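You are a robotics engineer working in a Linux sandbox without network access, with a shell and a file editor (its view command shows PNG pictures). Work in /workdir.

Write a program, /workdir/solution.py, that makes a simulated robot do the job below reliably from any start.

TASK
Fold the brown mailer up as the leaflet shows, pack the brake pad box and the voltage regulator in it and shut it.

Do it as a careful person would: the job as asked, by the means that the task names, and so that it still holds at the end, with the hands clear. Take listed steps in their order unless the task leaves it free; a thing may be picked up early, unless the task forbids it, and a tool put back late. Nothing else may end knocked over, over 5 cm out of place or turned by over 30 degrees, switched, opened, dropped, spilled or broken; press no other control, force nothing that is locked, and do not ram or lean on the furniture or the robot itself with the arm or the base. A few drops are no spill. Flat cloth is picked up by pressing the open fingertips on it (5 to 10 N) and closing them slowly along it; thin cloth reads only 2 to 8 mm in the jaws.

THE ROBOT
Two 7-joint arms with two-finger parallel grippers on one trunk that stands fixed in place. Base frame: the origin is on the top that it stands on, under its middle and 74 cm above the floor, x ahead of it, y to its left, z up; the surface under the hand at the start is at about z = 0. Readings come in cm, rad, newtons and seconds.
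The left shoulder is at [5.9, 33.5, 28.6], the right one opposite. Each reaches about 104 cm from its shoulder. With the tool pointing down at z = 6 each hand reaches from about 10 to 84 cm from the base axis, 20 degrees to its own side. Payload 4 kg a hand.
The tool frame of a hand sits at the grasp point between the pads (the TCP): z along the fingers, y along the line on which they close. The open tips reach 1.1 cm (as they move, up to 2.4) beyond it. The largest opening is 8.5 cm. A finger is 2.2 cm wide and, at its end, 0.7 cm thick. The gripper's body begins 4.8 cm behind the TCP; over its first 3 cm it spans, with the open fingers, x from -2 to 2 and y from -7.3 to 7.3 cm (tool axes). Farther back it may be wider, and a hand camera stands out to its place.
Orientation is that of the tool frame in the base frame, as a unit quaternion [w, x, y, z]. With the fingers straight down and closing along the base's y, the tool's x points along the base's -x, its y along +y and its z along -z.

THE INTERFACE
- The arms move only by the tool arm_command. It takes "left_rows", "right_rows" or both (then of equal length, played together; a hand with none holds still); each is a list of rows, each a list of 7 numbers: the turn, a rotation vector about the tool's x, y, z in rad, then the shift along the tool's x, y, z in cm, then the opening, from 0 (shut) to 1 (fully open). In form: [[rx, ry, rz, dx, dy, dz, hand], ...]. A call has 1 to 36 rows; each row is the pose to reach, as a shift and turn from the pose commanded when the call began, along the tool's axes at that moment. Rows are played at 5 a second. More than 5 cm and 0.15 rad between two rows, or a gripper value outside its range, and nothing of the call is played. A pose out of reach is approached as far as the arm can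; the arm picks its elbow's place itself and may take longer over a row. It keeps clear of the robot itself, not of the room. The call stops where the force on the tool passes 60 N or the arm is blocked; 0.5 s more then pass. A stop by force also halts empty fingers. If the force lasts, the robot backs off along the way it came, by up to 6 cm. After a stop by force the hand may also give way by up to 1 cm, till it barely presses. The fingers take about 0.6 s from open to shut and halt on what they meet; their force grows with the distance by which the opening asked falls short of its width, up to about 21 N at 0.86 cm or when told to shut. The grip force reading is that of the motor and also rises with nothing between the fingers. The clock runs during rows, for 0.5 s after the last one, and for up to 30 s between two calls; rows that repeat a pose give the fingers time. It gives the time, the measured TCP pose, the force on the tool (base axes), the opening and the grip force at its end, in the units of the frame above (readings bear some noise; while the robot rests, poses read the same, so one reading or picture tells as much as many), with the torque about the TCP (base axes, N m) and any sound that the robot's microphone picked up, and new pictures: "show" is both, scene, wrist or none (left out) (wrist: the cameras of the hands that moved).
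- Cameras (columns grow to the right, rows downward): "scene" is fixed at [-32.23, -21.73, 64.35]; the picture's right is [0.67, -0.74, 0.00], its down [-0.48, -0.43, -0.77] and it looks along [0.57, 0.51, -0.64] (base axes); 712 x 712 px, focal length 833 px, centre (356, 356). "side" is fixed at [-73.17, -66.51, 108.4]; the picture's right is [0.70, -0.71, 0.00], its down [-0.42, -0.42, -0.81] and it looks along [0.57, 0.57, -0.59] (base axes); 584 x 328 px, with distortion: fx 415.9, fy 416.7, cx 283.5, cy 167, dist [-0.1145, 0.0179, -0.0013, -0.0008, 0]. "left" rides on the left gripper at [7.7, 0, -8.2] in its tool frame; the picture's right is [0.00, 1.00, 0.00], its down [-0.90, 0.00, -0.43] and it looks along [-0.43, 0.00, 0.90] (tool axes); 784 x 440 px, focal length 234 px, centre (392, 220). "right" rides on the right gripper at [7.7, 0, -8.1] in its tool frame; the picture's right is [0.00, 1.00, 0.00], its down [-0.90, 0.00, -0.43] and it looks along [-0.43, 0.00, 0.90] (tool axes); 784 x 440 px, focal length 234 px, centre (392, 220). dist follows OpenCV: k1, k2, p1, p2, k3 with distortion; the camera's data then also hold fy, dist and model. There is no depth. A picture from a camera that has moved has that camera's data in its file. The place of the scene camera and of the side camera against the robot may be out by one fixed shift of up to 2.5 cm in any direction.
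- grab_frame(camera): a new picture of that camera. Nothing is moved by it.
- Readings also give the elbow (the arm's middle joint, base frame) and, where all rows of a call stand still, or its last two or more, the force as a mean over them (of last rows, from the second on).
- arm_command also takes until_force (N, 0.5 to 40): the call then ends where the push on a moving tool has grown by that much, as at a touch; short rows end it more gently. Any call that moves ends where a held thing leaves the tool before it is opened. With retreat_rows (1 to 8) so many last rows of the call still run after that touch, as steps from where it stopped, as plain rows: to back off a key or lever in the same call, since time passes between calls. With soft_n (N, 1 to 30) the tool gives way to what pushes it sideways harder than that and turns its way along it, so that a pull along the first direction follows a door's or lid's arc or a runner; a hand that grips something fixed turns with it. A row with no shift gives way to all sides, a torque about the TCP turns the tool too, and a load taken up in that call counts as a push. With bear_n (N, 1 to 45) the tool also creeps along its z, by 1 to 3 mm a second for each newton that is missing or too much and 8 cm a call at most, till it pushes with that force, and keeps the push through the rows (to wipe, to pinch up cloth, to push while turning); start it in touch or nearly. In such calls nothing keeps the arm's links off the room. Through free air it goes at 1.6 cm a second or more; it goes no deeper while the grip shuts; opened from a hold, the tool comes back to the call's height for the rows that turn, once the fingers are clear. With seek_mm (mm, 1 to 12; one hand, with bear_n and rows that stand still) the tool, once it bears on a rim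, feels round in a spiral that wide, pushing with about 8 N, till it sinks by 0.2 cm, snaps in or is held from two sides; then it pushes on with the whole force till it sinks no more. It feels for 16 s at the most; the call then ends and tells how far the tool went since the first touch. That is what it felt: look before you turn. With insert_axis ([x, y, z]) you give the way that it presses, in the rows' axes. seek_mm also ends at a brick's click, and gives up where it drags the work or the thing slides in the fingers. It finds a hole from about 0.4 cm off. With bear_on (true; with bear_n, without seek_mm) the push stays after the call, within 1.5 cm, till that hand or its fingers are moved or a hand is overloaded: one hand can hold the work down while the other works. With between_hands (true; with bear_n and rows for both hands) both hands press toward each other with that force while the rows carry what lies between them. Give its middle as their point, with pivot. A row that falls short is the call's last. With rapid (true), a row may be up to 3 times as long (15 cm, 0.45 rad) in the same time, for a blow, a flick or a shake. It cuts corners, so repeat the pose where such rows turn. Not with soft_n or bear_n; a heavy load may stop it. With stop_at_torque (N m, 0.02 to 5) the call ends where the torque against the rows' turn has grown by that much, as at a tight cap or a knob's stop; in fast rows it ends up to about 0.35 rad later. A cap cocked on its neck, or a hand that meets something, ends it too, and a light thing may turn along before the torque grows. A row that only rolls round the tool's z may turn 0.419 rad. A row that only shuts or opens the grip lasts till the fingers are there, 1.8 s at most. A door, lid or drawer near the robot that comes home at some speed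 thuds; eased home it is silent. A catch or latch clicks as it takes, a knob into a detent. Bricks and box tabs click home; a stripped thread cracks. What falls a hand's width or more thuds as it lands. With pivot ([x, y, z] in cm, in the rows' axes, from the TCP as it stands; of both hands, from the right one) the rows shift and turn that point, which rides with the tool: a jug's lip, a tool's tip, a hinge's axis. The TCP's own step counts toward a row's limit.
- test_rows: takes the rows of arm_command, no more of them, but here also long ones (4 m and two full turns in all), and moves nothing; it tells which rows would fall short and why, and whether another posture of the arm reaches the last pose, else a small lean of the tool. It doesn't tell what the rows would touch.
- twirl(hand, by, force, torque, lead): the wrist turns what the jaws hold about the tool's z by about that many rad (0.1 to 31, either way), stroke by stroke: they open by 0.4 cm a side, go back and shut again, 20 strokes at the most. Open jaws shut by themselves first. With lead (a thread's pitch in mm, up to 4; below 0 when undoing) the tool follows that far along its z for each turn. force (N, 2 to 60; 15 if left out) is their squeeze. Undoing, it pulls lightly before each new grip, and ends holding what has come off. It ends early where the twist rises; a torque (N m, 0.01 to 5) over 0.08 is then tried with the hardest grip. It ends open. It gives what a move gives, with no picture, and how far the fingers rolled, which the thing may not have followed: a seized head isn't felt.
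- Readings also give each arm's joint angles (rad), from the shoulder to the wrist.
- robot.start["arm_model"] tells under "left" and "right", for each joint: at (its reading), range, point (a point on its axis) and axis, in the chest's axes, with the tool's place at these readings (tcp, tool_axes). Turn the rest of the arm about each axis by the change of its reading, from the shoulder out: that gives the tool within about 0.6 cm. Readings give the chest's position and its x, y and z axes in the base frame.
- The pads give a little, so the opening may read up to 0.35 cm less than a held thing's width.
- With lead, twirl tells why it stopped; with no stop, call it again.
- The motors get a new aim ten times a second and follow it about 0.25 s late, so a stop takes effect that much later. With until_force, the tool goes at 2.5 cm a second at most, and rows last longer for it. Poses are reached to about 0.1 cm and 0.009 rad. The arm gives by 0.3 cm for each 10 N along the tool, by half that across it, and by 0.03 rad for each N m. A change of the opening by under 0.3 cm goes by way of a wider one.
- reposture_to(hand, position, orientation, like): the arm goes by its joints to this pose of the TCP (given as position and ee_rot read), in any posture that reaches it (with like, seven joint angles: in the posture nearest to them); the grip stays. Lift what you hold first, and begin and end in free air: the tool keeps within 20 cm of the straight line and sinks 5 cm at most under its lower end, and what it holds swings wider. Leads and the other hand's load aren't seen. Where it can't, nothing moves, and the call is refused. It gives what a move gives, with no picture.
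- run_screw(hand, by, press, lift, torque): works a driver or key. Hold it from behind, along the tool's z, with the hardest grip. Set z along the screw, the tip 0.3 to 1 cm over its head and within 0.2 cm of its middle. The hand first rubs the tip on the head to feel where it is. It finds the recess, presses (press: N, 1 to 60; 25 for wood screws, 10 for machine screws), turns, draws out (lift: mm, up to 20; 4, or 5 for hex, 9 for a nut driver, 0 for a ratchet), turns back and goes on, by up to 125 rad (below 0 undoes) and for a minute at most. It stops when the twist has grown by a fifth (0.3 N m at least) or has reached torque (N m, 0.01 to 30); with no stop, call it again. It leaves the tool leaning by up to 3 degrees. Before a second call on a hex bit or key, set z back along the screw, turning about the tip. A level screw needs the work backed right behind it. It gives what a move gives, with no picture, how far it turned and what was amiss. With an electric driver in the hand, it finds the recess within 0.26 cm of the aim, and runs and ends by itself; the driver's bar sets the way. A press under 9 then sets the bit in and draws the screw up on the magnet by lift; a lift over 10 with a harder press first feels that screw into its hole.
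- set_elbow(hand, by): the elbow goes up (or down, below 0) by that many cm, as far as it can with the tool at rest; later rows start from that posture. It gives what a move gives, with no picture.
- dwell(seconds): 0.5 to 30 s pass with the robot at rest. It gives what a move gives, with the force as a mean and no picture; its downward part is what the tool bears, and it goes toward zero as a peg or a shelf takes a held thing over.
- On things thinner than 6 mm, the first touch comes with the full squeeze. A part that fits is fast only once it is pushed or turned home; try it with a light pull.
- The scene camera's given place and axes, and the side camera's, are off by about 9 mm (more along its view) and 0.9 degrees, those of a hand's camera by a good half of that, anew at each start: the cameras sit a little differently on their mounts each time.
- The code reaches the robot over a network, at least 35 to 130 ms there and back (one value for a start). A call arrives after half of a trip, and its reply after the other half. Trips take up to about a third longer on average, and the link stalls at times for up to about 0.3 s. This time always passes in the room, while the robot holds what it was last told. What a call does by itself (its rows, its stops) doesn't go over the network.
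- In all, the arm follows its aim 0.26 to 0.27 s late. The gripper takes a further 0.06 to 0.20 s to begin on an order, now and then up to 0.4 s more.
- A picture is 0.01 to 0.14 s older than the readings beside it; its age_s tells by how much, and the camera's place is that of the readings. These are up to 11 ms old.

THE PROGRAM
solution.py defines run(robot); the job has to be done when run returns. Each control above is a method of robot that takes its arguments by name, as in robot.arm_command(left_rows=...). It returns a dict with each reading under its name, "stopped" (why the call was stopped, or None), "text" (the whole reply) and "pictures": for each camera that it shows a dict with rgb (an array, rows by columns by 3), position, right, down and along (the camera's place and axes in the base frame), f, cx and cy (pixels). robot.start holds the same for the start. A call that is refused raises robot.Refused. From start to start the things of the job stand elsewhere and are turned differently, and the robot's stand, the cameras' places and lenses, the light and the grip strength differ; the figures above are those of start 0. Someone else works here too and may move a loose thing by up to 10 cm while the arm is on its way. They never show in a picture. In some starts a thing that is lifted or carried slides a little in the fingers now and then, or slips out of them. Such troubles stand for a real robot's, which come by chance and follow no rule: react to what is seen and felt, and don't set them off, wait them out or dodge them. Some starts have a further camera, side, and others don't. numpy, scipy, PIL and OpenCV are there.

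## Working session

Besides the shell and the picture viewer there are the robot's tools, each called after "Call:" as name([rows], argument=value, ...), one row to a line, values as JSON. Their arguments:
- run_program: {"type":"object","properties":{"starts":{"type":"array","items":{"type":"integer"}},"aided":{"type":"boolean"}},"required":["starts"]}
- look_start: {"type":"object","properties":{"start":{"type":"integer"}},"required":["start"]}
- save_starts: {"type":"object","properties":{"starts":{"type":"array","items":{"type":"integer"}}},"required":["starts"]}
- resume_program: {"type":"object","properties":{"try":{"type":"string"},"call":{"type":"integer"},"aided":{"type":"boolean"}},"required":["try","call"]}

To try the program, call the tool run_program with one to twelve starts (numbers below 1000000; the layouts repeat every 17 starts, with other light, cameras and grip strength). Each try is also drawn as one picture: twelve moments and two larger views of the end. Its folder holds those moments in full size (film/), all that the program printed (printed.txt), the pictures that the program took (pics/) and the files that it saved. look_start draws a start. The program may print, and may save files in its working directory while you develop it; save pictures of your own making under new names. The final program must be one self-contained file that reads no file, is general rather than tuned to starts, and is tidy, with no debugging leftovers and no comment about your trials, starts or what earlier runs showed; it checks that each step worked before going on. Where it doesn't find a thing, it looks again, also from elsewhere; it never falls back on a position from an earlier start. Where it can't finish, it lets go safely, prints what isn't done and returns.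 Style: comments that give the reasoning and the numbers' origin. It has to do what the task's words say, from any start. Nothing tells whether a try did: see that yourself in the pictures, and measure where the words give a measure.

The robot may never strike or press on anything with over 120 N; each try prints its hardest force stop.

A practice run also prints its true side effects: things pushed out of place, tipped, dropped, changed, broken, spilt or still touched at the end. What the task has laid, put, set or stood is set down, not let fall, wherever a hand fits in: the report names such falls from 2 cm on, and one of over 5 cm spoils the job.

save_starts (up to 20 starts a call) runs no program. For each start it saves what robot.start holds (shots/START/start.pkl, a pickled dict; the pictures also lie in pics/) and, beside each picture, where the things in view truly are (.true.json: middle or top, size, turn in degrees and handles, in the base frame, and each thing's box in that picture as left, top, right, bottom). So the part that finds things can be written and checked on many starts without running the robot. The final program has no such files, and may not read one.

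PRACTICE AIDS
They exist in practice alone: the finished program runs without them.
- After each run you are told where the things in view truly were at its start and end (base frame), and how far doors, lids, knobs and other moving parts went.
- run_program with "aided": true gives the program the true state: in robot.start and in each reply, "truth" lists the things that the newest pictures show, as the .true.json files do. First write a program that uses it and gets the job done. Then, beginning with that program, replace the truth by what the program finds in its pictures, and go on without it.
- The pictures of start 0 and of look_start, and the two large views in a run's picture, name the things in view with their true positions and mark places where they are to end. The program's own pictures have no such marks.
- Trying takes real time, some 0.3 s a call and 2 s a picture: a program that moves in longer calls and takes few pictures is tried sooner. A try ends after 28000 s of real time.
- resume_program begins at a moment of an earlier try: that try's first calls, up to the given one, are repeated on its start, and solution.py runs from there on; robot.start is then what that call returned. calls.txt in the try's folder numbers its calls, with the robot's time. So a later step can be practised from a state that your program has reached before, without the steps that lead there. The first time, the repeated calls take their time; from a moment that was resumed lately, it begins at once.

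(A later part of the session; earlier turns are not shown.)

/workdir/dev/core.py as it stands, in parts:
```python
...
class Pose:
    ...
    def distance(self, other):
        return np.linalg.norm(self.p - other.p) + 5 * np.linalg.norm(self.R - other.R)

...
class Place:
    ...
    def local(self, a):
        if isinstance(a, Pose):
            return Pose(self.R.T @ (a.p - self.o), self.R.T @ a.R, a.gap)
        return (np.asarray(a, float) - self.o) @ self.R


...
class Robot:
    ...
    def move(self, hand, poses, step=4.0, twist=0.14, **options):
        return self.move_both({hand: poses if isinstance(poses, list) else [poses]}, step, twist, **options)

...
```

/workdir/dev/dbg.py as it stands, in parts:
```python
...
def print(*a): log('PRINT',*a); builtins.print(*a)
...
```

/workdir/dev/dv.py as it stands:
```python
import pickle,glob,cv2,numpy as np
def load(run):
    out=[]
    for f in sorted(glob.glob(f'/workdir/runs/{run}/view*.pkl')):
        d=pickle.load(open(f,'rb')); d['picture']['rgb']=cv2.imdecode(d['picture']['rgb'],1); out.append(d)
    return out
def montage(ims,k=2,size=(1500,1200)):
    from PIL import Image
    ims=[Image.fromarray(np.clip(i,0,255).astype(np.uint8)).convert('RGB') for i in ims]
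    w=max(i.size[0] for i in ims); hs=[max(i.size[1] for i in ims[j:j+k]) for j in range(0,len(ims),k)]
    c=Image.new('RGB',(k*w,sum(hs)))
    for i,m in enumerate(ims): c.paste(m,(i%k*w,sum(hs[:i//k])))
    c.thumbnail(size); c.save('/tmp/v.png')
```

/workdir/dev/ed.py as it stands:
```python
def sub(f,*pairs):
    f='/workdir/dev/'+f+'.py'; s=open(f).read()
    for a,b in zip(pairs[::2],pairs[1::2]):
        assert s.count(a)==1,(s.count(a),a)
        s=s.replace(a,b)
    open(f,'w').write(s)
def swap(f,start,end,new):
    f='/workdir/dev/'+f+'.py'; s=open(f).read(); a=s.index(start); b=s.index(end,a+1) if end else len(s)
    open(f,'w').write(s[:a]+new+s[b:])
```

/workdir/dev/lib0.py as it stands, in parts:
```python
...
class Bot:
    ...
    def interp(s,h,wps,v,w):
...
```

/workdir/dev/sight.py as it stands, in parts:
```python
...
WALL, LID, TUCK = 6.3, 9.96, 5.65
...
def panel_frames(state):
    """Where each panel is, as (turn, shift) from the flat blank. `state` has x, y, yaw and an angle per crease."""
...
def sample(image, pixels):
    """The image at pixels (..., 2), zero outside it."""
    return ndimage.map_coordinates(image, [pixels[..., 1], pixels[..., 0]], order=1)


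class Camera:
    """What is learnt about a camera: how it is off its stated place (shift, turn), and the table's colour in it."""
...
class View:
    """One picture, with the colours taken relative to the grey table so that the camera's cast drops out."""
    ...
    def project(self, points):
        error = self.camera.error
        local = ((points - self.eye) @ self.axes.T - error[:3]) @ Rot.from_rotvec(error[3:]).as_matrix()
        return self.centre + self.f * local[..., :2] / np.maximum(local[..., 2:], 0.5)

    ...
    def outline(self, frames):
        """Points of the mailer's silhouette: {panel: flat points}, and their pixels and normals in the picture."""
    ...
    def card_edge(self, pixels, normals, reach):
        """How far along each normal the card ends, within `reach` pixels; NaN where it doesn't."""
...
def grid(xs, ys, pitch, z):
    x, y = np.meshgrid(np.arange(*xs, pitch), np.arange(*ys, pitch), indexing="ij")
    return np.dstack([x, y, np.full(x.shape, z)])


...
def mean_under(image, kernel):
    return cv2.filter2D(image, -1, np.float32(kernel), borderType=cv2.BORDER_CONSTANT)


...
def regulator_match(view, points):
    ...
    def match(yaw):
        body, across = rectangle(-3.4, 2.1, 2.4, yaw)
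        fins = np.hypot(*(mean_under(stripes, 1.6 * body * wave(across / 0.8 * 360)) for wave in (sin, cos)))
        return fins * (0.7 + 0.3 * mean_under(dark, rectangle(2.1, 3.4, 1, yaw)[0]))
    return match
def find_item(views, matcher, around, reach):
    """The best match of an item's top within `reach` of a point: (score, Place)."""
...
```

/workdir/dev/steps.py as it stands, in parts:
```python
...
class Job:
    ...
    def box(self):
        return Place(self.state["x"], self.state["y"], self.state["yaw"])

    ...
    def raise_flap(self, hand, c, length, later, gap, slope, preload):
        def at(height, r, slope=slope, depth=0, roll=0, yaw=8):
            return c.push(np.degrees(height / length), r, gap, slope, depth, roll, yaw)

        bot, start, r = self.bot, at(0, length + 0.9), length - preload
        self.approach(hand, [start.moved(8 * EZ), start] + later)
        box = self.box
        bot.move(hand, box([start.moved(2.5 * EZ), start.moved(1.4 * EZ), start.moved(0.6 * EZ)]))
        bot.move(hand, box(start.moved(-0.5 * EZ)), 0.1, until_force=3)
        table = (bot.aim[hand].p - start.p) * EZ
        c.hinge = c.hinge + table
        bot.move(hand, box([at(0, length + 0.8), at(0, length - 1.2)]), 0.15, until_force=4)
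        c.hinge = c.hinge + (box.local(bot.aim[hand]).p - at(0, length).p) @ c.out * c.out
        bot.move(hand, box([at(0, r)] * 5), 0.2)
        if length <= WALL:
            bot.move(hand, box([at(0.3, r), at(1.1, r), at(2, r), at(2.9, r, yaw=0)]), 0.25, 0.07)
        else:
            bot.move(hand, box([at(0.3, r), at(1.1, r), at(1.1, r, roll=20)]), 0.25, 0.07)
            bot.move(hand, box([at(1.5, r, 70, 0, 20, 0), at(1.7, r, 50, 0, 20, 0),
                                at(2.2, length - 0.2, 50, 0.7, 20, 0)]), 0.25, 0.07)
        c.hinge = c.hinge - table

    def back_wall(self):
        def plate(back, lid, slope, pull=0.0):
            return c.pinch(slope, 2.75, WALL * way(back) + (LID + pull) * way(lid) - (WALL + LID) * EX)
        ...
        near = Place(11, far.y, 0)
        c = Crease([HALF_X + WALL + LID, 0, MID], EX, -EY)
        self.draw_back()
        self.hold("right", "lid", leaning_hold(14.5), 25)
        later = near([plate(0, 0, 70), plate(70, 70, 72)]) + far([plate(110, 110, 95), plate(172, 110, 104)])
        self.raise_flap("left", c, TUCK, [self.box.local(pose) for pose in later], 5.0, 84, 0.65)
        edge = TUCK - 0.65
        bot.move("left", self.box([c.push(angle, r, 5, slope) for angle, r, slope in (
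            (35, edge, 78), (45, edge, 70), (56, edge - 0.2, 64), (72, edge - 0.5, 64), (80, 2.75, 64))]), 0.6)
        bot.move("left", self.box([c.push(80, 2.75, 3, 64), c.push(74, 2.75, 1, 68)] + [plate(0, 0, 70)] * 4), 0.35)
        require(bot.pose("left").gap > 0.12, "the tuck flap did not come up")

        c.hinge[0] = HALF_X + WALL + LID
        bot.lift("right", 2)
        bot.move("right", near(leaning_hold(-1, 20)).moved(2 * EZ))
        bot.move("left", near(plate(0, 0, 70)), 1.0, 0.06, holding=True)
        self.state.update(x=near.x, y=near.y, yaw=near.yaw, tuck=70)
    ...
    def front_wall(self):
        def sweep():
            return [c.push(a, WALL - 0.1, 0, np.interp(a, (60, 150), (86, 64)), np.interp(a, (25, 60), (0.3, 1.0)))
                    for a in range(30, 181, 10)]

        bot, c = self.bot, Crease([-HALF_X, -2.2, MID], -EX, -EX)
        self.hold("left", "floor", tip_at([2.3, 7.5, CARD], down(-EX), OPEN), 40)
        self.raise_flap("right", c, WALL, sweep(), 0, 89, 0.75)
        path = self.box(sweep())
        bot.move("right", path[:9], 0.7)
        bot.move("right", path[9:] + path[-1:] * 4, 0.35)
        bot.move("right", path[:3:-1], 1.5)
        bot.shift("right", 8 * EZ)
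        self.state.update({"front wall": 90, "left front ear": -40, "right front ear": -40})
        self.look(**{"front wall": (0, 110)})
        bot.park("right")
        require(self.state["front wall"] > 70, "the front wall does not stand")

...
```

```bash
cd /workdir/dev && ./L s7 56:62; ./L s3 45:76; ./L s3 128:138; ./L s10 72:76; ./L s10 132:137; grep -A14 -n "edge" ../runs/026*/log.txt | head -30 | cut -c1-200; ls ../runs/026*
```

```text
== 043_start7
 56 raise_flap:1022 L [34.8 14 2.9] w5.04
 57 raise_flap:1023 L [34.9 14 2.4] err[-0 0.03 0.56] w5.04 touch
 58 raise_flap:1026 L [34 14 2.4] err[1.2 -0.05 0 ] F[2 0 -0] w5.09 touch
 59 raise_flap:1028 L [33.8 13.9 2.4] err[0.48 -0.07 0.03] F[9 0 -1] w5.20
 60 raise_flap:1030 L [33 14.3 4.9] err[0.42 -0.07 0.02] F[8 2 -0] w5.20 | T=26
 61 back_wall:1052 L [29.7 14.5 5.8] w5.04 | T=7
 62 back_wall:1054 L [32.2 14.4 4.9] w0.03
PRINT the tuck flap did not come up
END 62 247 F=-0 B=-0 L=0 T=7 lFe=-0 rFe=-0 lBe=0 rBe=0 lO=-0 lT=-0 lI=-0 rO=0 rT=-0 rI=-0 lW=0 rW=0 x=9 y=15 yaw=-1
== 043_start3
 45 LOOK q[0.99] 14.3 16.6 -19 ERR 0.15 0.11 0.22
 47 bear:954 R [27.2 12 2.2] w8.50
 48 bear:955 R [27.2 12 1.7] err[-0 0.05 -0.4 ] F[-1 -2 12] w8.50
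 49 draw_back:991 R [26.6 12 1.8] err[0.47 -0.01 0.01] F[5 1 12] w8.50 | box 13.5 16.7 -19
 50 lift:267 R [26.2 11.9 3 ] err[-0.42 -0.11 -0.7 ] w8.50 | box 13.2 16.6 -19
 54 LOOK q[0.98] 13.4 16.6 -19 ERR 0.18 0.02 0.13
 59 LOOK q[1.0] 13.4 16.7 -19 ERR 0.19 0.11 0.06
 61 bear:954 R [26.4 11.7 2.1] err[0.03 -0.35 -0.15] w8.50
 62 bear:955 R [26.4 12 1.7] err[0.13 0.01 -0.4 ] F[-2 -8 24] w8.50 | box 13.2 16.7 -19
ROOM left approach:946 0.05
 68 LOOK q[0.96] 13.3 16.6 -19 ERR 0.14 -0.10 0.46
 70 raise_flap:1022 L [37.4 7.8 3 ] w5.05
 71 raise_flap:1023 L [37.6 7.8 2.4] err[0.06 0.02 0.55] w5.05 touch
 72 raise_flap:1026 L [36.6 8.1 2.4] err[1.13 -0.37 0.02] w5.08 touch
 73 raise_flap:1028 L [36.4 8.2 2.5] err[0.44 -0.11 0.12] F[9 -2 0] w5.25 | box 13.2 16.8 -19
 74 raise_flap:1030 L [35.8 8.8 5 ] err[0.38 -0.06 0.14] F[8 -1 -0] w5.20 | T=27
 75 back_wall:1052 L [32.8 9.8 5.9] F[2 -1 1] w5.11 | T=76
 76 back_wall:1054 L [35 9 4.9] w0.33 | T=70
== 043_start3
 129 raise_flap:1022 R [14.7 15.5 3.1] err[0.09 -0.18 0.12] w0.02
 130 raise_flap:1023 R [14.7 15.4 2.4] err[0.1 -0.31 0.54] w0.02 touch
 131 raise_flap:1026 R [15.6 15.8 2.5] err[-1.08 0.08 0.12] w0.02 touch | box 28.3 18.0 -0
 132 raise_flap:1028 R [15.7 15.8 2.4] err[-0.63 0.05 0.01] F[-8 -1 1] w0.02
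 133 raise_flap:1030 R [16.3 15.9 4.8] err[-0.67 0 -0.14] F[-10 -2 0] w0.02 | box 28.4 18.0 0 F=22
 134 front_wall:1109 R [23.1 15.9 7.1] w0.02 | F=4
 135 front_wall:1110 R [26.2 16 2.9] err[-0.07 0.15 0.9 ] F[-3 -5 17] w0.02
 136 front_wall:1111 R [19.7 15.9 7.3] w0.02
 137 front_wall:1112 R [19.6 15.9 15.3] w0.02
== 043_start10
 72 raise_flap:1026 L [32.4 23.4 2.5] err[1.17 0.31 0.07] w5.06 touch
 73 raise_flap:1028 L [32.2 23.3 2.4] err[0.49 0.12 0.01] F[8 4 -0] w5.21
 74 raise_flap:1030 L [31.3 23.4 4.9] err[0.4 0.07 0.05] F[8 3 0] w5.16 | T=27
 75 back_wall:1052 L [28.3 22.4 5.8] F[3 0 4] w5.24 | T=90
 76 back_wall:1054 L [30.6 23.2 5 ] F[2 3 1] w0.28 | T=70
== 043_start10
 132 raise_flap:1028 R [15.4 15.1 2.4] err[-0.59 -0.08 0.01] F[-10 -0 0] w0.01 | box 28.0 17.5 0
 133 raise_flap:1030 R [16 15.2 4.8] err[-0.63 -0.12 -0.07] F[-10 -2 -0] w0.01 | box 28.1 17.5 1 F=22
 134 front_wall:1109 R [22.7 15.3 7.1] w0.01 | F=5
 135 front_wall:1110 R [25.9 15.3 2.9] err[-0.1 0.01 0.91] F[-5 -7 18] w0.01
 136 front_wall:1111 R [19.3 15.3 7.1] w0.01
 137 front_wall:1112 R [19.2 15.3 15.2] w0.01
15:edge 0.03 z 0.05
16- go l 85.9 [33.7 14.2  2.5] err [0.51 0.04 0.05] 0.011 F [8.2, 3.1, -0.1] w 5.15 other [0. 0. 0.] [-3. -5. 25.] q [ 0.3  0.7 -0.4  2.1  0.4  0.5  0.6]  
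17-TR [8.2, 3.1, -0.1] 85.9 ([9.0, 14.7, 0.2], -0.9, 0) F=-0 B=-0 L=0 T=1 lBe=0 rBe=0 lO=-0 rO=0 rT=-0 lW=0 rW=0 []
18- go l 88.0 [33.2 14.2  4.6] err [0.42 0.04 0.02] 0.013 F [8.6, 1.9, -0.5] w 5.15 other [0. 0. 0.] [-2. -4. 25.] q [ 0.3  0.6 -0.4  2.1  0.4  0.5  0.7]  
19-TR [8.6, 1.9, -0.5] 88.0 ([9.0, 14.7, 0.2], -0.9, 0) F=-0 B=-0 L=0 T=22 lBe=0 rBe=0 lO=-0 rO=0 rT=-0 lW=0 rW=0 []
20- go l 91.6 [29.8 14.3  6. ] err [0.09 0.05 0.19] 0.005 F [4.0, -0.4, 0.9] w 5.11 other [0. 0. 0.] [-3. -5. 25.] q [ 0.1  0.8 -0.6  1.9  0.2  0.9  0.9]  
21- go l 94.7 [32.2 14.2  5. ] err [ 0.01 -0.02  0.02] 0.002 F [1.8, -2.7, 0.2] w 0.33 other [0. 0. 0.] [-3. -4. 26.] q [ 0.1  0.8 -0.5  2.   0.2  0.8  0.8]  
22-TR taken 0.33 94.7 ([9.0, 14.7, 0.2], -1.0, 0) F=-0 B=-0 L=0 T=70 lBe=0 rBe=0 lO=0 rO=0 rT=-0 lW=0 rW=0 []
23- go r 95.8 [22.9 14.4  2.5] err [-0.04 -0.1  -1.22] 0.004 F [-0.1, -0.2, 0.2] w 8.51 other [-0.1  0.1  0. ] [-0.  1.  1.] q [ 1.5  0.9 -0.1  1.7  0.9  0.8  0.8]  
24- go r 97.4 [ 9.5 14.8  3.8] err [-0.1  -0.15  0.03] 0.009 F [1.1, 0.4, 0.4] w 8.51 other [-0.1  0.   0. ] [-1. -0.  1.] q [ 1.5  0.8 -0.3  1.7  0.8  0.8  0.8]  
25- go l 98.7 [34.2 15.   5. ] err [-0.01  0.01  0.01] 0.008 F [-0.3, -0.4, 1.3] w 0.31 other [-0.  -0.2 -0. ] [ 0. -1.  0.] q [ 0.1  0.8 -0.5  1.9  0.2  0.9  0.9]  
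26-TR near 98.7 ([11.0, 15.2, 0.2], -0.2, 0) F=-0 B=-0 L=0 T=69 lFe=0 rFe=0 lBe=0 rBe=0 lO=-0 rO=0 lW=0 rW=0 []
27- go r 99.8 [ 9.6 14.9  2.1] err [ 0.01 -0.13 -0.07] 0.006 F [-0.6, -0.4, -0.7] w 8.51 other [-0.  0.  0.] [ 0. -0.  1.] q [ 1.6  0.8 -0.2  1.7  0.8  0.8  0.8]  
28- go r 102.0 [ 9.6 14.9  1.6] err [ 0.03 -0.09 -0.43] 0.007 F [0.8, -5.9, 24.4] w 8.56 other [-0.  0.  0.] [-0. -0.  1.] q [ 1.6  0.9 -0.2  1.7  0.8  0.8  0.8]  
29- go l 108.9 [23.4 15.1 20.3] err [-0.09  0.1  -0.07] 0.006 F [0.5, 3.1, -2.5] w 0.33 other [0.  0.1 0. ] [ 1. -5. 25.] q [-0.   0.3 -0.7  2.  -0.   1.1  0.9]  
--
103:edge -0.03 z 0.05
104- go r 209.1 [14.2 15.   2.4] err [-0.66 -0.02  0.01] 0.012 F [-8.7, -1.1, 0.5] w 0.0 other [0. 0. 0.] [-1.  0. 39.] q [ 1.2  0.8 -0.3  1.7  0.3  0.7  1.5]  
105-TR [-8.7, -1.1, 0.5] 209.1 ([26.8, 17.2, 0.2], 0.0, 0) F=1 B=80 L=-15 lFe=0 rFe=0 lBe=-19 lO=-0 lT=0 lI=-0 rO=0 rT=-0 lW=0 []
106- go r 211.1 [14.7 15.   4.6] err [-0.63 -0.06 -0.15] 0.014 F [-10.3, -1.6, -1.2] w 0.0 other [ 0.1  0.  -0. ] [-2.  0. 40.] q [ 1.2  0.8 -0.3  1.7  0.3  0.7  1.5]  
107-TR [-10.3, -1.6, -1.2] 211.1 ([26.8, 17.2, 0.2], 0.2, 0) F=21 B=80 L=-15 lFe=0 rFe=0 lBe=-19 lO=-0 lT=0 lI=-0 rO=0 rT=-0 lW=0 []
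108- go r 215.4 [21.4 15.   7.1] err [-0.08  0.    0.02] 0.006 F [-2.4, -0.4, 1.2] w 0.0 other [ 0.1  0.  -0. ] [-1.  1. 40.] q [ 1.4  0.7 -0.1  1.7  0.5  0.8  1.3]  
109-TR [-2.4, -0.4, 1.2] 215.4 ([26.9, 17.2, 0.2], 0.2, 0) F=107 B=80 L=-15 lFe=0 rFe=0 lBe=-19 rBe=-19 lO=-0 lI=-0 rO=0 rT=-0 lW=0 []
110- go r 216.8 [22.2 15.   6.7] err [-0.09  0.03  0.06] 0.005 F [-2.3, 0.4, 1.9] w 0.0 other [ 0.1  0.  -0. ] [ 0.  0. 40.] q [ 1.4  0.7 -0.1  1.7  0.6  0.7  1.3]  
111-TR 0 F[-2.3  0.4  1.9] M[0.03, 0.02, 0.03]  216.8 ([26.9, 17.2, 0.2], 0.2, 0) F=117 B=80 L=-15 lFe=0 rFe=0 lBe=-19 rBe=-19 lO=-0 lI=-0 rO=0 rT=-0 lW=0 []
112- go r 218.3 [22.9 15.   6.2] err [-0.06 -0.02  0.11] 0.002 F [-2.3, 2.7, 2.2] w 0.0 other [ 0.1  0.  -0. ] [ 0. -1. 40.] q [ 1.4  0.7 -0.   1.7  0.6  0.7  1.2]  
113-TR 1 F[-2.3  2.7  2.2] M[0.05, -0.01, 0.04]  218.3 ([26.9, 17.2, 0.2], 0.2, 0) F=127 B=80 L=-15 lFe=0 rFe=0 lBe=-19 rBe=-19 lO=-0 lI=-0 rO=0 rT=-0 lW=0 []
114- go r 219.8 [23.4 15.   5.5] err [-0.11 -0.02  0.17] 0.004 F [-3.1, -1.3, 3.2] w 0.0 other [ 0.1  0.  -0. ] [ 0.  0. 39.] q [1.5 0.8 0.  1.7 0.6 0.7 1.2]  
115-TR 2 F[-3.1 -1.3  3.2] M[-0.03, 0.0, -0.01]  219.8 ([26.9, 17.2, 0.2], 0.2, 0) F=137 B=80 L=-15 lFe=-4 rFe=-4 lBe=-19 rBe=-19 lO=-0 lI=-0 rO=0 rT=-0 lW=0 []
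116- go r 221.2 [23.8 15.   4.9] err [-0.22  0.01  0.39] 0.005 F [-5.5, -2.8, 8.2] w 0.0 other [ 0.1  0.  -0. ] [-0.  0. 40.] q [1.5 0.8 0.1 1.7 0.6 0.7 1.1]  
calls.txt
film
film.png
log.txt
pics
printed.txt
solution.py
```

```bash
cd /workdir/dev && cat > vt.py <<'E'
import os,sys,time,pickle,glob; os.chdir('/tmp')
for f in ('core','sight','paths','steps'): exec(compile(open(f'/workdir/dev/{f}.py').read(),f+'.py','exec'))
sys.path.insert(0,'/workdir/dev')
from dv import montage
def rd(f):
    d=pickle.load(open(f if f[0]=='/' else glob.glob('/workdir/runs/'+f+'*.pkl')[0],'rb')); V=[]
    for s in d['views']:
        c=Camera(1,1); vars(c).update(s['cam']); p=dict(s['picture'],rgb=cv2.imdecode(s['picture']['rgb'],1)); V.append(View(p,c,s['balls'])); V[-1].rgb=p['rgb']
    return d,V
def overlay(v,state=None,zoom=1):
    im=v.rgb*(0.55+0.45*v.open[...,None])*1.2; im=cv2.resize(np.clip(im,0,255).astype(np.uint8),None,fx=zoom,fy=zoom,interpolation=cv2.INTER_CUBIC)
    if state:
        flat,p,n=v.outline(panel_frames(state)); m=v.card_edge(p,n,3)
        for q,e in zip(p,m): cv2.circle(im,tuple(np.int32(((q+.5)*zoom-.5)*4)),5,(0,255,0) if abs(e)<1 else (255,255,0) if abs(e)<2 else (255,0,0),-1,shift=2)
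    return im
E
cat > VL <<'E'
#!/usr/bin/env python3
exec(open('/workdir/dev/vt.py').read())
ims=[]
for f in sys.argv[1:]:
    d,V=rd(f); t={k:np.nan_to_num(v) for k,v in (d['truth'] or d.get('state') or {}).items()}; ims+=[overlay(v,t) for v in V]
montage(ims,1 if len(ims)==1 else 2 if len(ims)<5 else 3,(1800,1300))
E
chmod +x VL; ./VL 043_start4/item0022 043_start3/look0094; ./L s4 0:22
```

```text
== 043_start4
STEP 0 look at the table 0.0 0
 1 park:284 L [34 47.9 24 ] w8.50 | box 9.7 16.7 -2
 SURVEY 0.96 (9.6 16.6 -2) [-0.15, -0.09, 0.11] leaflet (41.9 14.4 5) work (28.3 17.5 0) ['(19.8 43.5 312)>(34.0 46.5 0)', '(33.0 -3.6 346)>(34.0 -11.5 0)']
STEP 19 set the voltage regulator aside 47.6 105
PRINT the voltage regulator is not to be seen
END 22 137 F=0 B=-0 L=-0 T=-0 lFe=-0 rFe=nan lBe=0 rBe=0 lO=-0 lT=-0 lI=-0 rO=-0 rT=-0 rI=-0 lW=0 rW=0 x=10 y=17 yaw=-2
```

View /tmp/v.png

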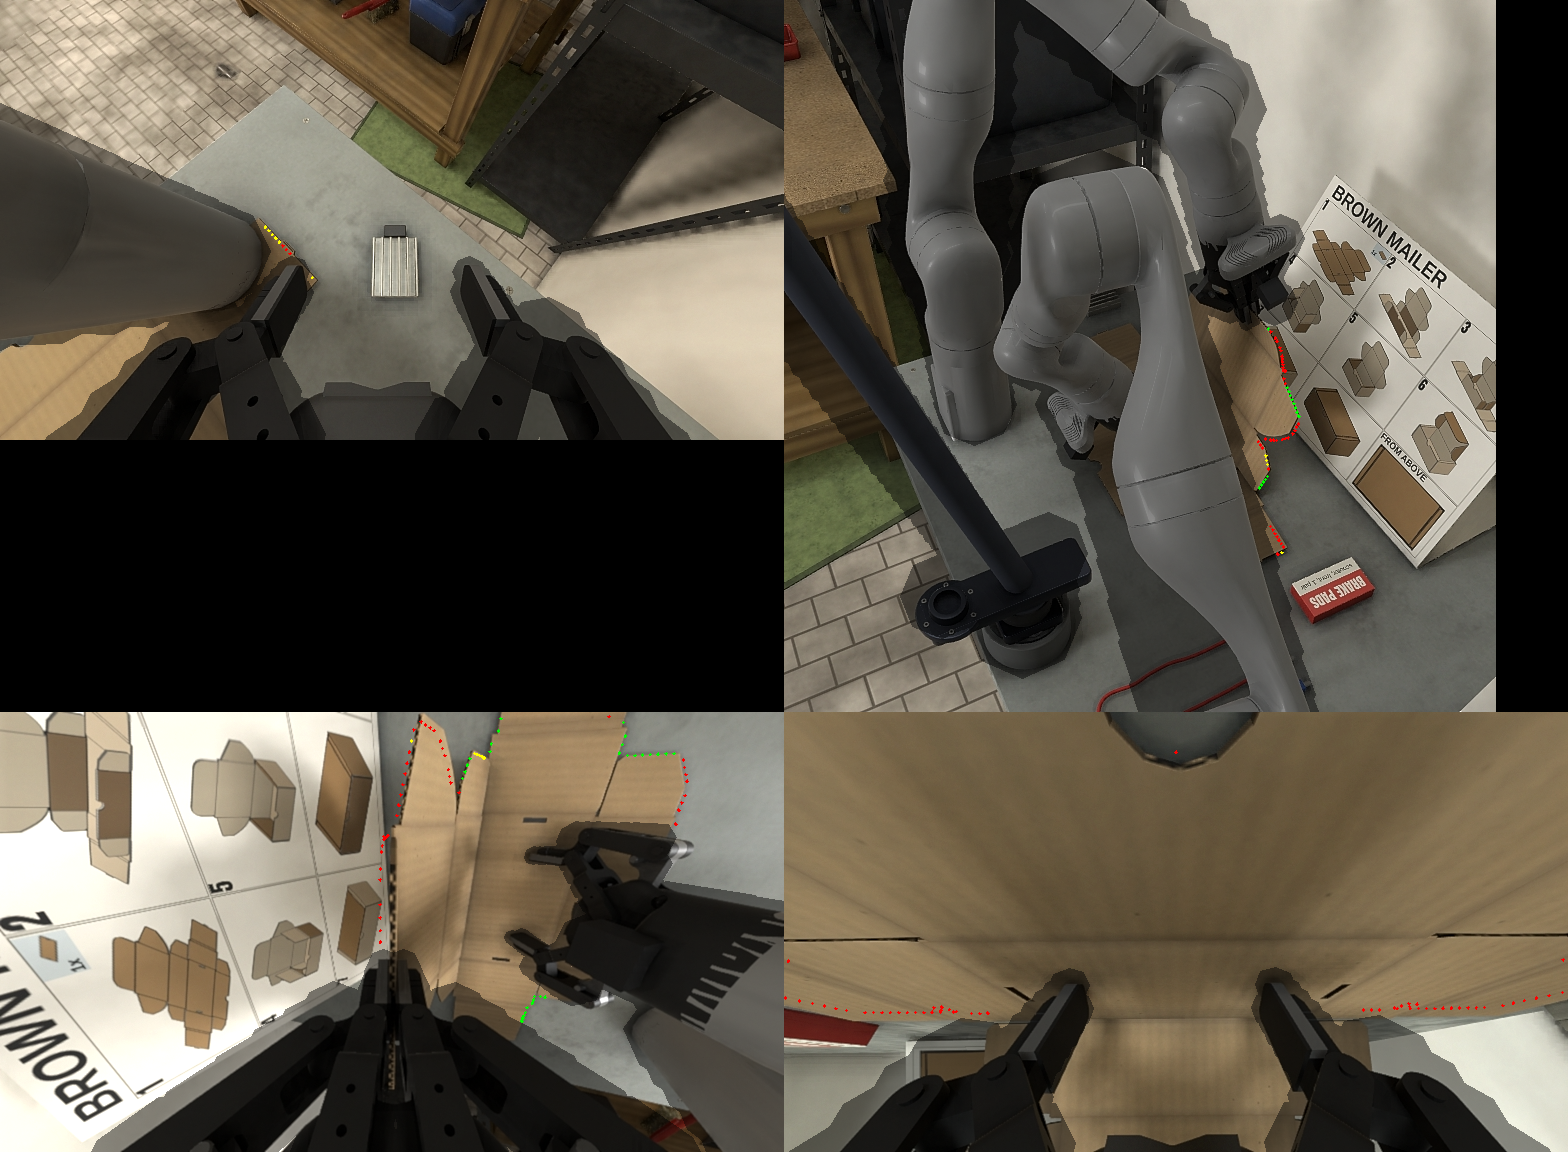

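```bash
cd /workdir/dev && python3 - <<'E'
from ed import *
sub('sight','''        fins = np.hypot(*(mean_under(stripes, 1.6 * body * wave(across / 0.8 * 360)) for wave in (sin, cos)))
''','''        # Where the metal glints, the grooves shine too and the stripes come at half that distance.
        fins = np.sqrt(sum(mean_under(stripes, 1.6 * body * wave(across / period * 360)) ** 2
                           for wave in (sin, cos) for period in (0.8, 0.4)))
''')
swap('steps','''        bot.move(hand, box([at(0, r)] * 5), 0.2)''','''        c.hinge = c.hinge - table''','''        bot.move(hand, box([at(0, r)] * 5), 0.2)
        if length <= WALL:
            bot.move(hand, box([at(height, r) for height in (0.3, 1.1, 2, 2.7, 3.4)]), 0.25)
            bot.move(hand, box([at(1.5, length + 0.9), at(0.3, length + 0.9), at(0.05, length + 0.9, yaw=0)]), 0.8)
            bot.move(hand, box([at(0.05, length - 0.5, yaw=0)] * 3
                               + [at(height, length - 0.5, depth=1, yaw=0) for height in (2, 3, 3.8)]), 0.3)
        else:
            bot.move(hand, box([at(0.3, r), at(1.1, r), at(1.1, r, roll=20)]), 0.25, 0.07)
            bot.move(hand, box([at(1.5, r, 70, 0, 20, 0), at(1.7, r, 50, 0, 20, 0),
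                                at(2.2, length - 0.2, 50, 0.7, 20, 0)]), 0.25, 0.07)
''')
sub('steps','''np.interp(a, (25, 60), (0.3, 1.0)))
                    for a in range(30, 181, 10)]''','''1.0) for a in range(40, 181, 10)]''',
'''        bot.move("right", path[:9], 0.7)
        bot.move("right", path[9:] + path[-1:] * 4, 0.35)
        bot.move("right", path[:3:-1], 1.5)''','''        bot.move("right", path[:8], 0.7)
        bot.move("right", path[8:] + path[-1:] * 4, 0.35)
        bot.move("right", path[:2:-1], 1.5)''',
'(35, edge, 78), (45, edge, 70)','(42, edge - 0.1, 78), (48, edge - 0.1, 70)')
E
cat > t2.py <<'E'
exec(open('/workdir/dev/vt.py').read())
for f in sorted(sum([glob.glob(f'/workdir/runs/{r}*/item*.pkl') for r in sys.argv[1:]],[])):
    d,V=rd(f); t=d['things'].get(d['name']); t0=time.time()
    sc,P=find_item(V,regulator_match if 'volt' in d['name'] else brake_box_match,d['before']['o'],14)
    print(f[14:],d['name'][:5],round(sc,2),(P.local(t['centre'])[:2].round(2),(P.yaw-t['yaw']+90)%180-90) if t else '',round(time.time()-t0,1))
E
python3 t2.py 043; ./B o
```

```text
043_start10/item0022.pkl volta 0.63 (array([-0.15,  0.2 ]), np.float64(-1.0)) 1.0
043_start10/item0032.pkl brake 0.75 (array([0.03, 0.18]), np.float64(0.0)) 0.4
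043_start3/item0022.pkl volta 0.77 (array([0.06, 0.12]), np.float64(1.0)) 0.9
043_start3/item0032.pkl brake 0.75 (array([ 0.09, -0.1 ]), np.float64(0.0)) 0.4
043_start4/item0022.pkl volta 0.26 (array([ 15.3 , -10.98]), np.float64(48.0)) 1.0
043_start7/item0022.pkl volta 0.61 (array([-0. , -0.2]), np.float64(0.0)) 1.0
043_start7/item0032.pkl brake 0.76 (array([-0.09, -0.11]), np.float64(1.0)) 0.4
```

Call:
run_program(starts=[7,9,4], aided=true)

```text
start 7: the program ran to its end; ended at 358 s after 143 calls; force stops 0; side effects: returns is still touched; returns left side is still touched; picture: runs/044_start7/film.png
truly, at the start (base frame, cm): brown mailer middle [9.0, 14.6, 0.2], turned -91.0 degrees; brake pad box middle [27.0, -3.2, 0.9], turned -22.0 degrees; brown mailer inside top [9.4, 14.6, 0.3], turned -91.0 degrees; voltage regulator middle [26.6, 44.3, 0.9], turned 151.0 degrees; mailer leaflet middle [50.0, 21.8, 13.3], turned -89.0 degrees; brown mailer tuck flap middle [33.2, 14.2, 0.2], turned to -0.0 degrees (shut 90.0, open 0.0); brown mailer right lid wing middle [25.3, 4.3, 0.2], turned to 0.0 degrees (shut 90.0, open 0.0); brown mailer lid middle [25.5, 14.3, 0.2], turned to -0.0 degrees (shut 90.0, open 0.0); brown mailer left lid wing middle [25.6, 24.3, 0.2], turned to 0.0 degrees (shut 90.0, open 0.0); brown mailer back wall middle [17.3, 14.5, 0.2], turned to -0.0 degrees (shut 90.0, open 0.0); brown mailer right back ear middle [17.0, 3.7, 0.2], turned to 0.0 degrees (shut 90.0, open 0.0); red plug middle [23.2, -11.4, 0.7], turned -90.0 degrees; brown mailer left back ear middle [17.4, 25.2, 0.2], turned to 0.0 degrees (shut 90.0, open 0.0); red plug middle [23.2, -16.6, 0.7], turned -90.0 degrees; blue plug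 middle [23.2, -19.9, 0.7], turned -90.0 degrees
truly, at the end (base frame, cm): brown mailer middle [27.7, 17.5, 0.2], turned -90.0 degrees; brake pad box middle [33.9, -11.5, 0.9], turned 0.0 degrees; brown mailer inside top [28.1, 17.5, 0.3], turned -90.0 degrees; voltage regulator middle [33.9, 46.5, 0.9], turned 180.0 degrees; brown mailer left outer wall middle [27.6, 29.5, 0.1], turned to -0.0 degrees (shut 90.0, open 0.0); brown mailer left back ear middle [34.4, 27.9, 2.9], turned to -30.4 degrees (shut 90.0, open 0.0); brown mailer back wall middle [33.3, 17.5, 3.3], turned to 81.2 degrees (shut 90.0, open 0.0); brown mailer left wall top middle [27.6, 32.9, 0.2], turned to 0.5 degrees (shut 90.0, open 0.0); brown mailer left front ear middle [19.7, 28.2, 1.3], turned to 0.1 degrees (shut 90.0, open 0.0); brown mailer left lid wing middle [36.0, 27.5, 10.8], turned to 0.2 degrees (shut 90.0, open 0.0); brown mailer left inner wall middle [27.6, 36.3, 0.2], turned to -0.0 degrees (shut 90.0, open 0.0); brown mailer front wall middle [19.6, 17.5, 1.4], turned to 23.3 degrees (shut 90.0, open 0.0); brown mailer lid middle [36.1, 17.5, 10.8], turned to -18.7 degrees (shut 90.0, open 0.0); brown mailer right back ear middle [34.4, 7.0, 2.9], turned to -30.4 degrees (shut 90.0, open 0.0); brown mailer right outer wall middle [27.7, 5.5, 0.2], turned to 0.1 degrees (shut 90.0, open 0.0); brown mailer tuck flap middle [39.4, 17.5, 17.8], turned to 4.8 degrees (shut 90.0, open 0.0)
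truly, parts that move: brown mailer tuck flap turns from 90 (shut) to 0 (open) degrees: -0 at the start, -29 to 75.2 on the way, 4.8 at the end; brown mailer right lid wing turns from 90 (shut) to 0 (open) degrees: 0 at the start, 0 to 0.2 on the way, 0.2 at the end; brown mailer lid turns from 90 (shut) to 0 (open) degrees: -0 at the start, -46.4 to 8.3 on the way, -18.7 at the end; brown mailer left lid wing turns from 90 (shut) to 0 (open) degrees: 0 at the start, 0 to 0.2 on the way, 0.2 at the end; brown mailer back wall turns from 90 (shut) to 0 (open) degrees: -0 at the start, -0.1 to 158.7 on the way, 81.2 at the end; brown mailer right back ear turns from 90 (shut) to 0 (open) degrees: 0 at the start, -60.8 to 0.2 on the way, -30.4 at the end; brown mailer left back ear turns from 90 (shut) to 0 (open) degrees: 0 at the start, -60.8 to 0.1 on the way, -30.4 at the end; brown mailer left inner wall turns from 90 (shut) to 0 (open) degrees: -0 at the start, -0 to -0 on the way, -0 at the end
the front wall does not stand

start 9: the program ran to its end; ended at 328 s after 145 calls; force stops 0; side effects: returns is still touched; returns left side is still touched; picture: runs/044_start9/film.png
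truly, at the start (base frame, cm): brown mailer middle [12.9, 14.8, 0.2], turned -90.0 degrees; brake pad box middle [31.0, -4.5, 0.9], turned -25.0 degrees; brown mailer inside top [13.3, 14.8, 0.3], turned -90.0 degrees; voltage regulator middle [25.4, 40.0, 0.9], turned -47.0 degrees; mailer leaflet middle [50.4, 16.1, 13.3], turned -87.0 degrees; brown mailer right lid wing middle [29.3, 4.7, 0.2], turned to 0.0 degrees (shut 90.0, open 0.0); brown mailer tuck flap middle [37.1, 14.7, 0.2], turned to -0.0 degrees (shut 90.0, open 0.0); brown mailer lid middle [29.4, 14.7, 0.2], turned to -0.0 degrees (shut 90.0, open 0.0); brown mailer right back ear middle [21.1, 4.0, 0.2], turned to 0.0 degrees (shut 90.0, open 0.0); red plug middle [23.2, -11.4, 0.7], turned -90.0 degrees; red plug middle [23.2, -16.6, 0.7], turned -90.0 degrees; brown mailer back wall middle [21.3, 14.8, 0.2], turned to -0.0 degrees (shut 90.0, open 0.0); blue plug middle [23.2, -19.9, 0.7], turned -90.0 degrees; brown mailer right wall top middle [12.9, -0.7, 0.2], turned to -0.0 degrees (shut 90.0, open 0.0); brown mailer right outer wall middle [12.9, 2.8, 0.2], turned to -0.0 degrees (shut 90.0, open 0.0); brown mailer right inner wall middle [12.9, -4.1, 0.2], turned to -0.0 degrees (shut 90.0, open 0.0)
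truly, at the end (base frame, cm): brown mailer middle [27.4, 17.4, 0.2], turned -90.0 degrees; brake pad box middle [34.0, -11.5, 0.9], turned 0.0 degrees; brown mailer inside top [27.8, 17.4, 0.3], turned -90.0 degrees; voltage regulator middle [33.9, 46.5, 0.9], turned 0.0 degrees; brown mailer left outer wall middle [27.4, 29.4, 0.1], turned to -0.0 degrees (shut 90.0, open 0.0); brown mailer left back ear middle [34.1, 27.9, 3.0], turned to -28.9 degrees (shut 90.0, open 0.0); brown mailer back wall middle [33.0, 17.4, 3.3], turned to 81.3 degrees (shut 90.0, open 0.0); brown mailer left wall top middle [27.4, 32.9, 0.1], turned to 0.5 degrees (shut 90.0, open 0.0); brown mailer left front ear middle [19.3, 28.2, 0.2], turned to 0.1 degrees (shut 90.0, open 0.0); brown mailer left lid wing middle [35.8, 27.4, 10.8], turned to 0.3 degrees (shut 90.0, open 0.0); brown mailer left inner wall middle [27.4, 36.3, 0.2], turned to -0.0 degrees (shut 90.0, open 0.0); brown mailer front wall middle [19.1, 17.4, 0.2], turned to 0.2 degrees (shut 90.0, open 0.0); brown mailer lid middle [35.8, 17.4, 10.8], turned to -19.1 degrees (shut 90.0, open 0.0); brown mailer right back ear middle [34.1, 6.9, 3.0], turned to -28.9 degrees (shut 90.0, open 0.0); brown mailer right outer wall middle [27.4, 5.4, 0.2], turned to 0.1 degrees (shut 90.0, open 0.0); brown mailer tuck flap middle [39.3, 17.4, 17.8], turned to 4.7 degrees (shut 90.0, open 0.0)
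truly, parts that move: brown mailer right lid wing turns from 90 (shut) to 0 (open) degrees: 0 at the start, 0 to 0.3 on the way, 0.3 at the end; brown mailer tuck flap turns from 90 (shut) to 0 (open) degrees: -0 at the start, -28.8 to 73.8 on the way, 4.7 at the end; brown mailer lid turns from 90 (shut) to 0 (open) degrees: -0 at the start, -45.8 to 11.2 on the way, -19.1 at the end; brown mailer right back ear turns from 90 (shut) to 0 (open) degrees: 0 at the start, -59.5 to 0.4 on the way, -28.9 at the end; brown mailer back wall turns from 90 (shut) to 0 (open) degrees: -0 at the start, -0.1 to 158.2 on the way, 81.3 at the end; brown mailer right wall top turns from 90 (shut) to 0 (open) degrees: -0 at the start, -0 to -0 on the way, 0 at the end; brown mailer right outer wall turns from 90 (shut) to 0 (open) degrees: -0 at the start, -0 to 0.4 on the way, 0.1 at the end; brown mailer right inner wall turns from 90 (shut) to 0 (open) degrees: -0 at the start, -0 to -0 on the way, 0 at the end
the front wall does not stand

start 4: the program ran to its end; ended at 88 s after 22 calls; force stops 0; side effects: none; picture: runs/044_start4/film.png
truly, at the start (base frame, cm): brown mailer middle [9.7, 16.7, 0.2], turned -92.0 degrees; brake pad box middle [33.2, -3.6, 0.9], turned -15.0 degrees; brown mailer inside top [10.1, 16.7, 0.3], turned -92.0 degrees; voltage regulator middle [19.3, 44.9, 0.9], turned 132.0 degrees; mailer leaflet middle [51.4, 15.0, 13.3], turned -85.0 degrees; brown mailer tuck flap middle [33.9, 16.0, 0.2], turned to -0.0 degrees (shut 90.0, open 0.0); brown mailer right lid wing middle [25.8, 6.2, 0.2], turned to 0.0 degrees (shut 90.0, open 0.0); brown mailer lid middle [26.1, 16.2, 0.2], turned to -0.0 degrees (shut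 90.0, open 0.0); red plug middle [23.2, -6.4, 0.7], turned -90.0 degrees; brown mailer right back ear middle [17.5, 5.7, 0.2], turned to 0.0 degrees (shut 90.0, open 0.0); brown mailer back wall middle [18.0, 16.4, 0.2], turned to -0.0 degrees (shut 90.0, open 0.0); red plug middle [23.2, -11.6, 0.7], turned -90.0 degrees; brown mailer left lid wing middle [26.4, 26.2, 0.2], turned to 0.0 degrees (shut 90.0, open 0.0); blue plug middle [23.2, -14.9, 0.7], turned -90.0 degrees; brown mailer right outer wall middle [9.3, 4.7, 0.2], turned to -0.0 degrees (shut 90.0, open 0.0); brown mailer right wall top middle [9.2, 1.2, 0.2], turned to -0.0 degrees (shut 90.0, open 0.0)
truly, at the end (base frame, cm): brown mailer middle [9.7, 16.7, 0.2], turned -92.0 degrees; brake pad box middle [33.2, -3.6, 0.9], turned -15.0 degrees; brown mailer inside top [10.1, 16.7, 0.3], turned -92.0 degrees; voltage regulator middle [19.3, 44.9, 0.9], turned 132.0 degrees; brown mailer left inner wall middle [10.3, 35.6, 0.2], turned to -0.0 degrees (shut 90.0, open 0.0); brown mailer left wall top middle [10.2, 32.2, 0.2], turned to -0.0 degrees (shut 90.0, open 0.0); brown mailer left back ear middle [18.2, 27.2, 0.2], turned to 0.0 degrees (shut 90.0, open 0.0); brown mailer left outer wall middle [10.0, 28.7, 0.2], turned to -0.0 degrees (shut 90.0, open 0.0); brown mailer left lid wing middle [26.4, 26.2, 0.2], turned to 0.0 degrees (shut 90.0, open 0.0); red plug middle [23.2, -11.6, 0.7], turned -90.0 degrees; red plug middle [23.2, -6.4, 0.7], turned -90.0 degrees; blue plug middle [23.2, -14.9, 0.7], turned -90.0 degrees; brown mailer left front ear middle [1.9, 27.7, 0.2], turned to -0.0 degrees (shut 90.0, open 0.0); blue plug middle [23.2, -20.1, 0.7], turned -90.0 degrees; brown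 mailer back wall middle [18.0, 16.4, 0.2], turned to -0.0 degrees (shut 90.0, open 0.0); brown mailer right lid wing middle [25.8, 6.2, 0.2], turned to 0.0 degrees (shut 90.0, open 0.0)
truly, parts that move: brown mailer tuck flap turns from 90 (shut) to 0 (open) degrees: -0 at the start, -0 to -0 on the way, -0 at the end; brown mailer right lid wing turns from 90 (shut) to 0 (open) degrees: 0 at the start, 0 to 0 on the way, 0 at the end; brown mailer lid turns from 90 (shut) to 0 (open) degrees: -0 at the start, -0 to -0 on the way, -0 at the end; brown mailer right back ear turns from 90 (shut) to 0 (open) degrees: 0 at the start, 0 to 0 on the way, 0 at the end; brown mailer back wall turns from 90 (shut) to 0 (open) degrees: -0 at the start, -0 to -0 on the way, -0 at the end; brown mailer left lid wing turns from 90 (shut) to 0 (open) degrees: 0 at the start, 0 to 0 on the way, 0 at the end; brown mailer right outer wall turns from 90 (shut) to 0 (open) degrees: -0 at the start, -0 to -0 on the way, -0 at the end; brown mailer right wall top turns from 90 (shut) to 0 (open) degrees: -0 at the start, -0 to -0 on the way, -0 at the end
the voltage regulator is not to be seen
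```

```bash
cd /workdir/dev; ./L
```

```text
== 044_start4
 steps 0 19 | worst looks [] []
PRINT the voltage regulator is not to be seen
END 22 119 F=0 B=-0 L=-0 T=-0 lFe=-0 rFe=nan lBe=0 rBe=0 lO=-0 lT=-0 lI=-0 rO=-0 rT=-0 rI=-0 lW=0 rW=0 x=10 y=17 yaw=-2
== 044_start7
 steps 0 19 41 51 113 | worst looks [(0.16, '66'), (0.18, '57'), (0.24, '94')] [(0.59, '142'), (0.71, '94'), (0.8, '82')]
PRINT the front wall does not stand
END 143 540 F=23 B=81 L=-19 T=5 lFe=0 rFe=0 lBe=-30 rBe=-30 lO=-0 lT=0 lI=-0 rO=0 rT=-0 rI=-0 lW=0 rW=0 x=28 y=18 yaw=0
== 044_start9
 steps 0 19 29 39 115 | worst looks [(0.2, '84'), (0.31, '68'), (0.33, '96')] [(0.68, '96'), (0.74, '144'), (0.82, '84')]
PRINT the front wall does not stand
END 145 497 F=0 B=81 L=-19 T=5 lFe=0 rFe=0 lBe=-29 rBe=-29 lO=-0 lT=0 lI=-0 rO=0 rT=0 rI=0 lW=0 rW=0 x=27 y=17 yaw=0
```

```bash
cd /workdir/dev && ./L s7 19:40;  ./L s7 70:76; ./L s7 128:138; ./L s9 123:139; ./V f9 f10 >/dev/null; cat > t3.py <<'E'
exec(open('/workdir/dev/vt.py').read())
d,V=rd('043_start4/item0022'); v=V[0]; t=d['things'][d['name']]; P=Place(*t['centre'][:2],t['yaw'])
g=P(grid((-5,5),(-4,4),0.1,1.8)); print((sample(v.light,v.project(g))[25:65].mean(0)).round(2))
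E
python3 t3.py
```

```text
== 044_start7
 SURVEY 0.97 (9.2 14.6 -1) [0.18, 0.04, 0.11] leaflet (40.8 22.4 2) work (28.3 17.5 0) ['(26.6 44.2 152)>(34.0 46.5 0)', '(27.1 -3.1 339)>(34.0 -11.5 0)']
STEP 19 set the voltage regulator aside 48.5 88
 22 ITEM 26.5 44.2 151 ERR [-0.06 -0.09] 0.0
 23 pick:907 L [27 44.1 4.8] w6.23 | volta [18.4 41. 0.9] 153.0
 24 pick:908 L [26.9 44 2.8] w6.23
 25 pick:910 L [27 44 2.8] w0.01
 26 let_go:981 L [27.6 43.6 5.7] w8.49
 30 ITEM 18.4 40.8 153 ERR [ 0.09 -0.23] 0.0
 34 ITEM 18.4 40.9 153 ERR [ 0.03 -0.12] 0.0
 35 pick:907 L [19.3 40.4 4.7] w6.19
 36 pick:908 L [19.3 40.4 2.8] w6.19
 37 pick:910 L [19.3 40.4 2.8] w4.42
 38 set_aside:920 L [35.1 46.6 3.9] w4.42 | volta [34. 46.6 2. ] 180.0
 39 set_aside:921 L [35 46.5 2.8] w4.42 | volta [33.9 46.5 0.9] 180.0
 40 let_go:981 L [36.4 46.6 5.5] w6.44
== 044_start7
 70 raise_flap:1028 L [34 14 2.4] err[1.19 0 0.02] w5.05 touch
 71 raise_flap:1030 L [33.8 14 2.5] err[0.46 0 0.07] F[9 0 0] w5.21
 72 raise_flap:1032 L [32.9 14 5.3] err[0.41 -0.03 0.07] F[7 1 0] w5.20 | T=31
 73 raise_flap:1033 L [34.6 14.2 2.4] w5.07 | T=10
 74 raise_flap:1034 L [32.4 14.3 4.8] err[0.29 -0.06 0.18] F[8 -0 1] w5.19 | T=37
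 75 back_wall:1057 L [29.8 14.4 6 ] err[0.12 -0.03 0.2 ] F[5 -0 2] w5.18 | T=75
 76 back_wall:1059 L [32.2 14.3 5 ] F[4 0 0] w0.32 | T=70
== 044_start7
 129 raise_flap:1024 R [13.9 15.4 2.9] w0.00
 130 raise_flap:1025 R [13.9 15.3 2.4] err[0.03 0.04 0.55] w0.00 touch
 131 raise_flap:1028 R [14.8 15.3 2.4] err[-1.16 0.03 0.03] w0.00 touch
 132 raise_flap:1030 R [14.9 15.3 2.4] err[-0.63 -0 -0.03] F[-10 -2 1] w0.00
 133 raise_flap:1032 R [16.2 15.3 5.4] w0.00 | box 27.6 17.5 -0
 134 raise_flap:1033 R [14 15.4 2.5] w0.00
 135 raise_flap:1034 R [15.5 15.4 4.8] err[-0.84 -0.05 0.03] F[-11 -1 0] w0.00 | F=21
 136 front_wall:1113 R [22.2 15.4 7.1] w0.00 | box 27.7 17.5 0 F=23
 137 front_wall:1114 R [25.5 15.3 2.9] err[-0.06 0.02 0.89] F[-3 -4 17] w0.00
 138 front_wall:1115 R [18.8 15.4 7.3] w0.00
== 044_start9
 123 bear:956 L [29.8 24.9 1.9] w8.50 | box 27.4 17.4 -0 B=83
 124 bear:957 L [29.8 24.9 1.3] err[0.04 -0.02 -0.42] F[-2 0 40] w8.50
 129 LOOK q[0.91] 27.3 17.3 0 ERR -0.10 -0.11 0.53
 131 raise_flap:1024 R [13.8 14.9 3 ] w0.00
 132 raise_flap:1025 R [13.8 14.9 2.4] err[-0.02 -0.15 0.54] w0.00 touch
 133 raise_flap:1028 R [14.2 15.1 2.4] err[-1.68 0.02 -0.02] w0.00 touch
 134 raise_flap:1030 R [14.8 15.1 2.4] err[-0.22 0.03 0.01] F[-4 -0 -0] w0.00 | box 27.4 17.4 0
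 135 raise_flap:1032 R [15.7 15 5.2] w0.00
 136 raise_flap:1033 R [13.3 15.2 2.5] w0.00
 137 raise_flap:1034 R [15.7 15.2 4.8] w0.00
 138 front_wall:1113 R [21.7 15.2 7.1] w0.00
 139 front_wall:1114 R [24.8 15.3 2.9] err[-0.11 0.05 0.89] F[-4 -2 17] w0.00
[1.06 1.05 1.05 1.04 1.04 1.02 0.99 0.98 0.97 0.96 0.94 0.92 0.89 0.85
 0.8  0.7  0.65 0.57 0.86 1.62 1.15 1.18 1.22 1.17 1.18 1.3  1.23 1.55
 1.22 1.29 1.3  1.22 1.22 1.32 1.24 1.62 1.34 1.41 1.39 1.31 1.36 1.45
 1.23 1.57 1.48 1.49 1.4  1.38 1.38 1.52 1.3  1.55 1.63 1.51 1.48 1.42
 1.44 1.49 0.96 1.69 1.45 0.84 0.85 0.87 0.88 0.91 0.93 0.96 0.98 0.98
 1.   1.01 1.02 1.03 1.05 1.05 1.06 1.06 1.07 1.09]
```

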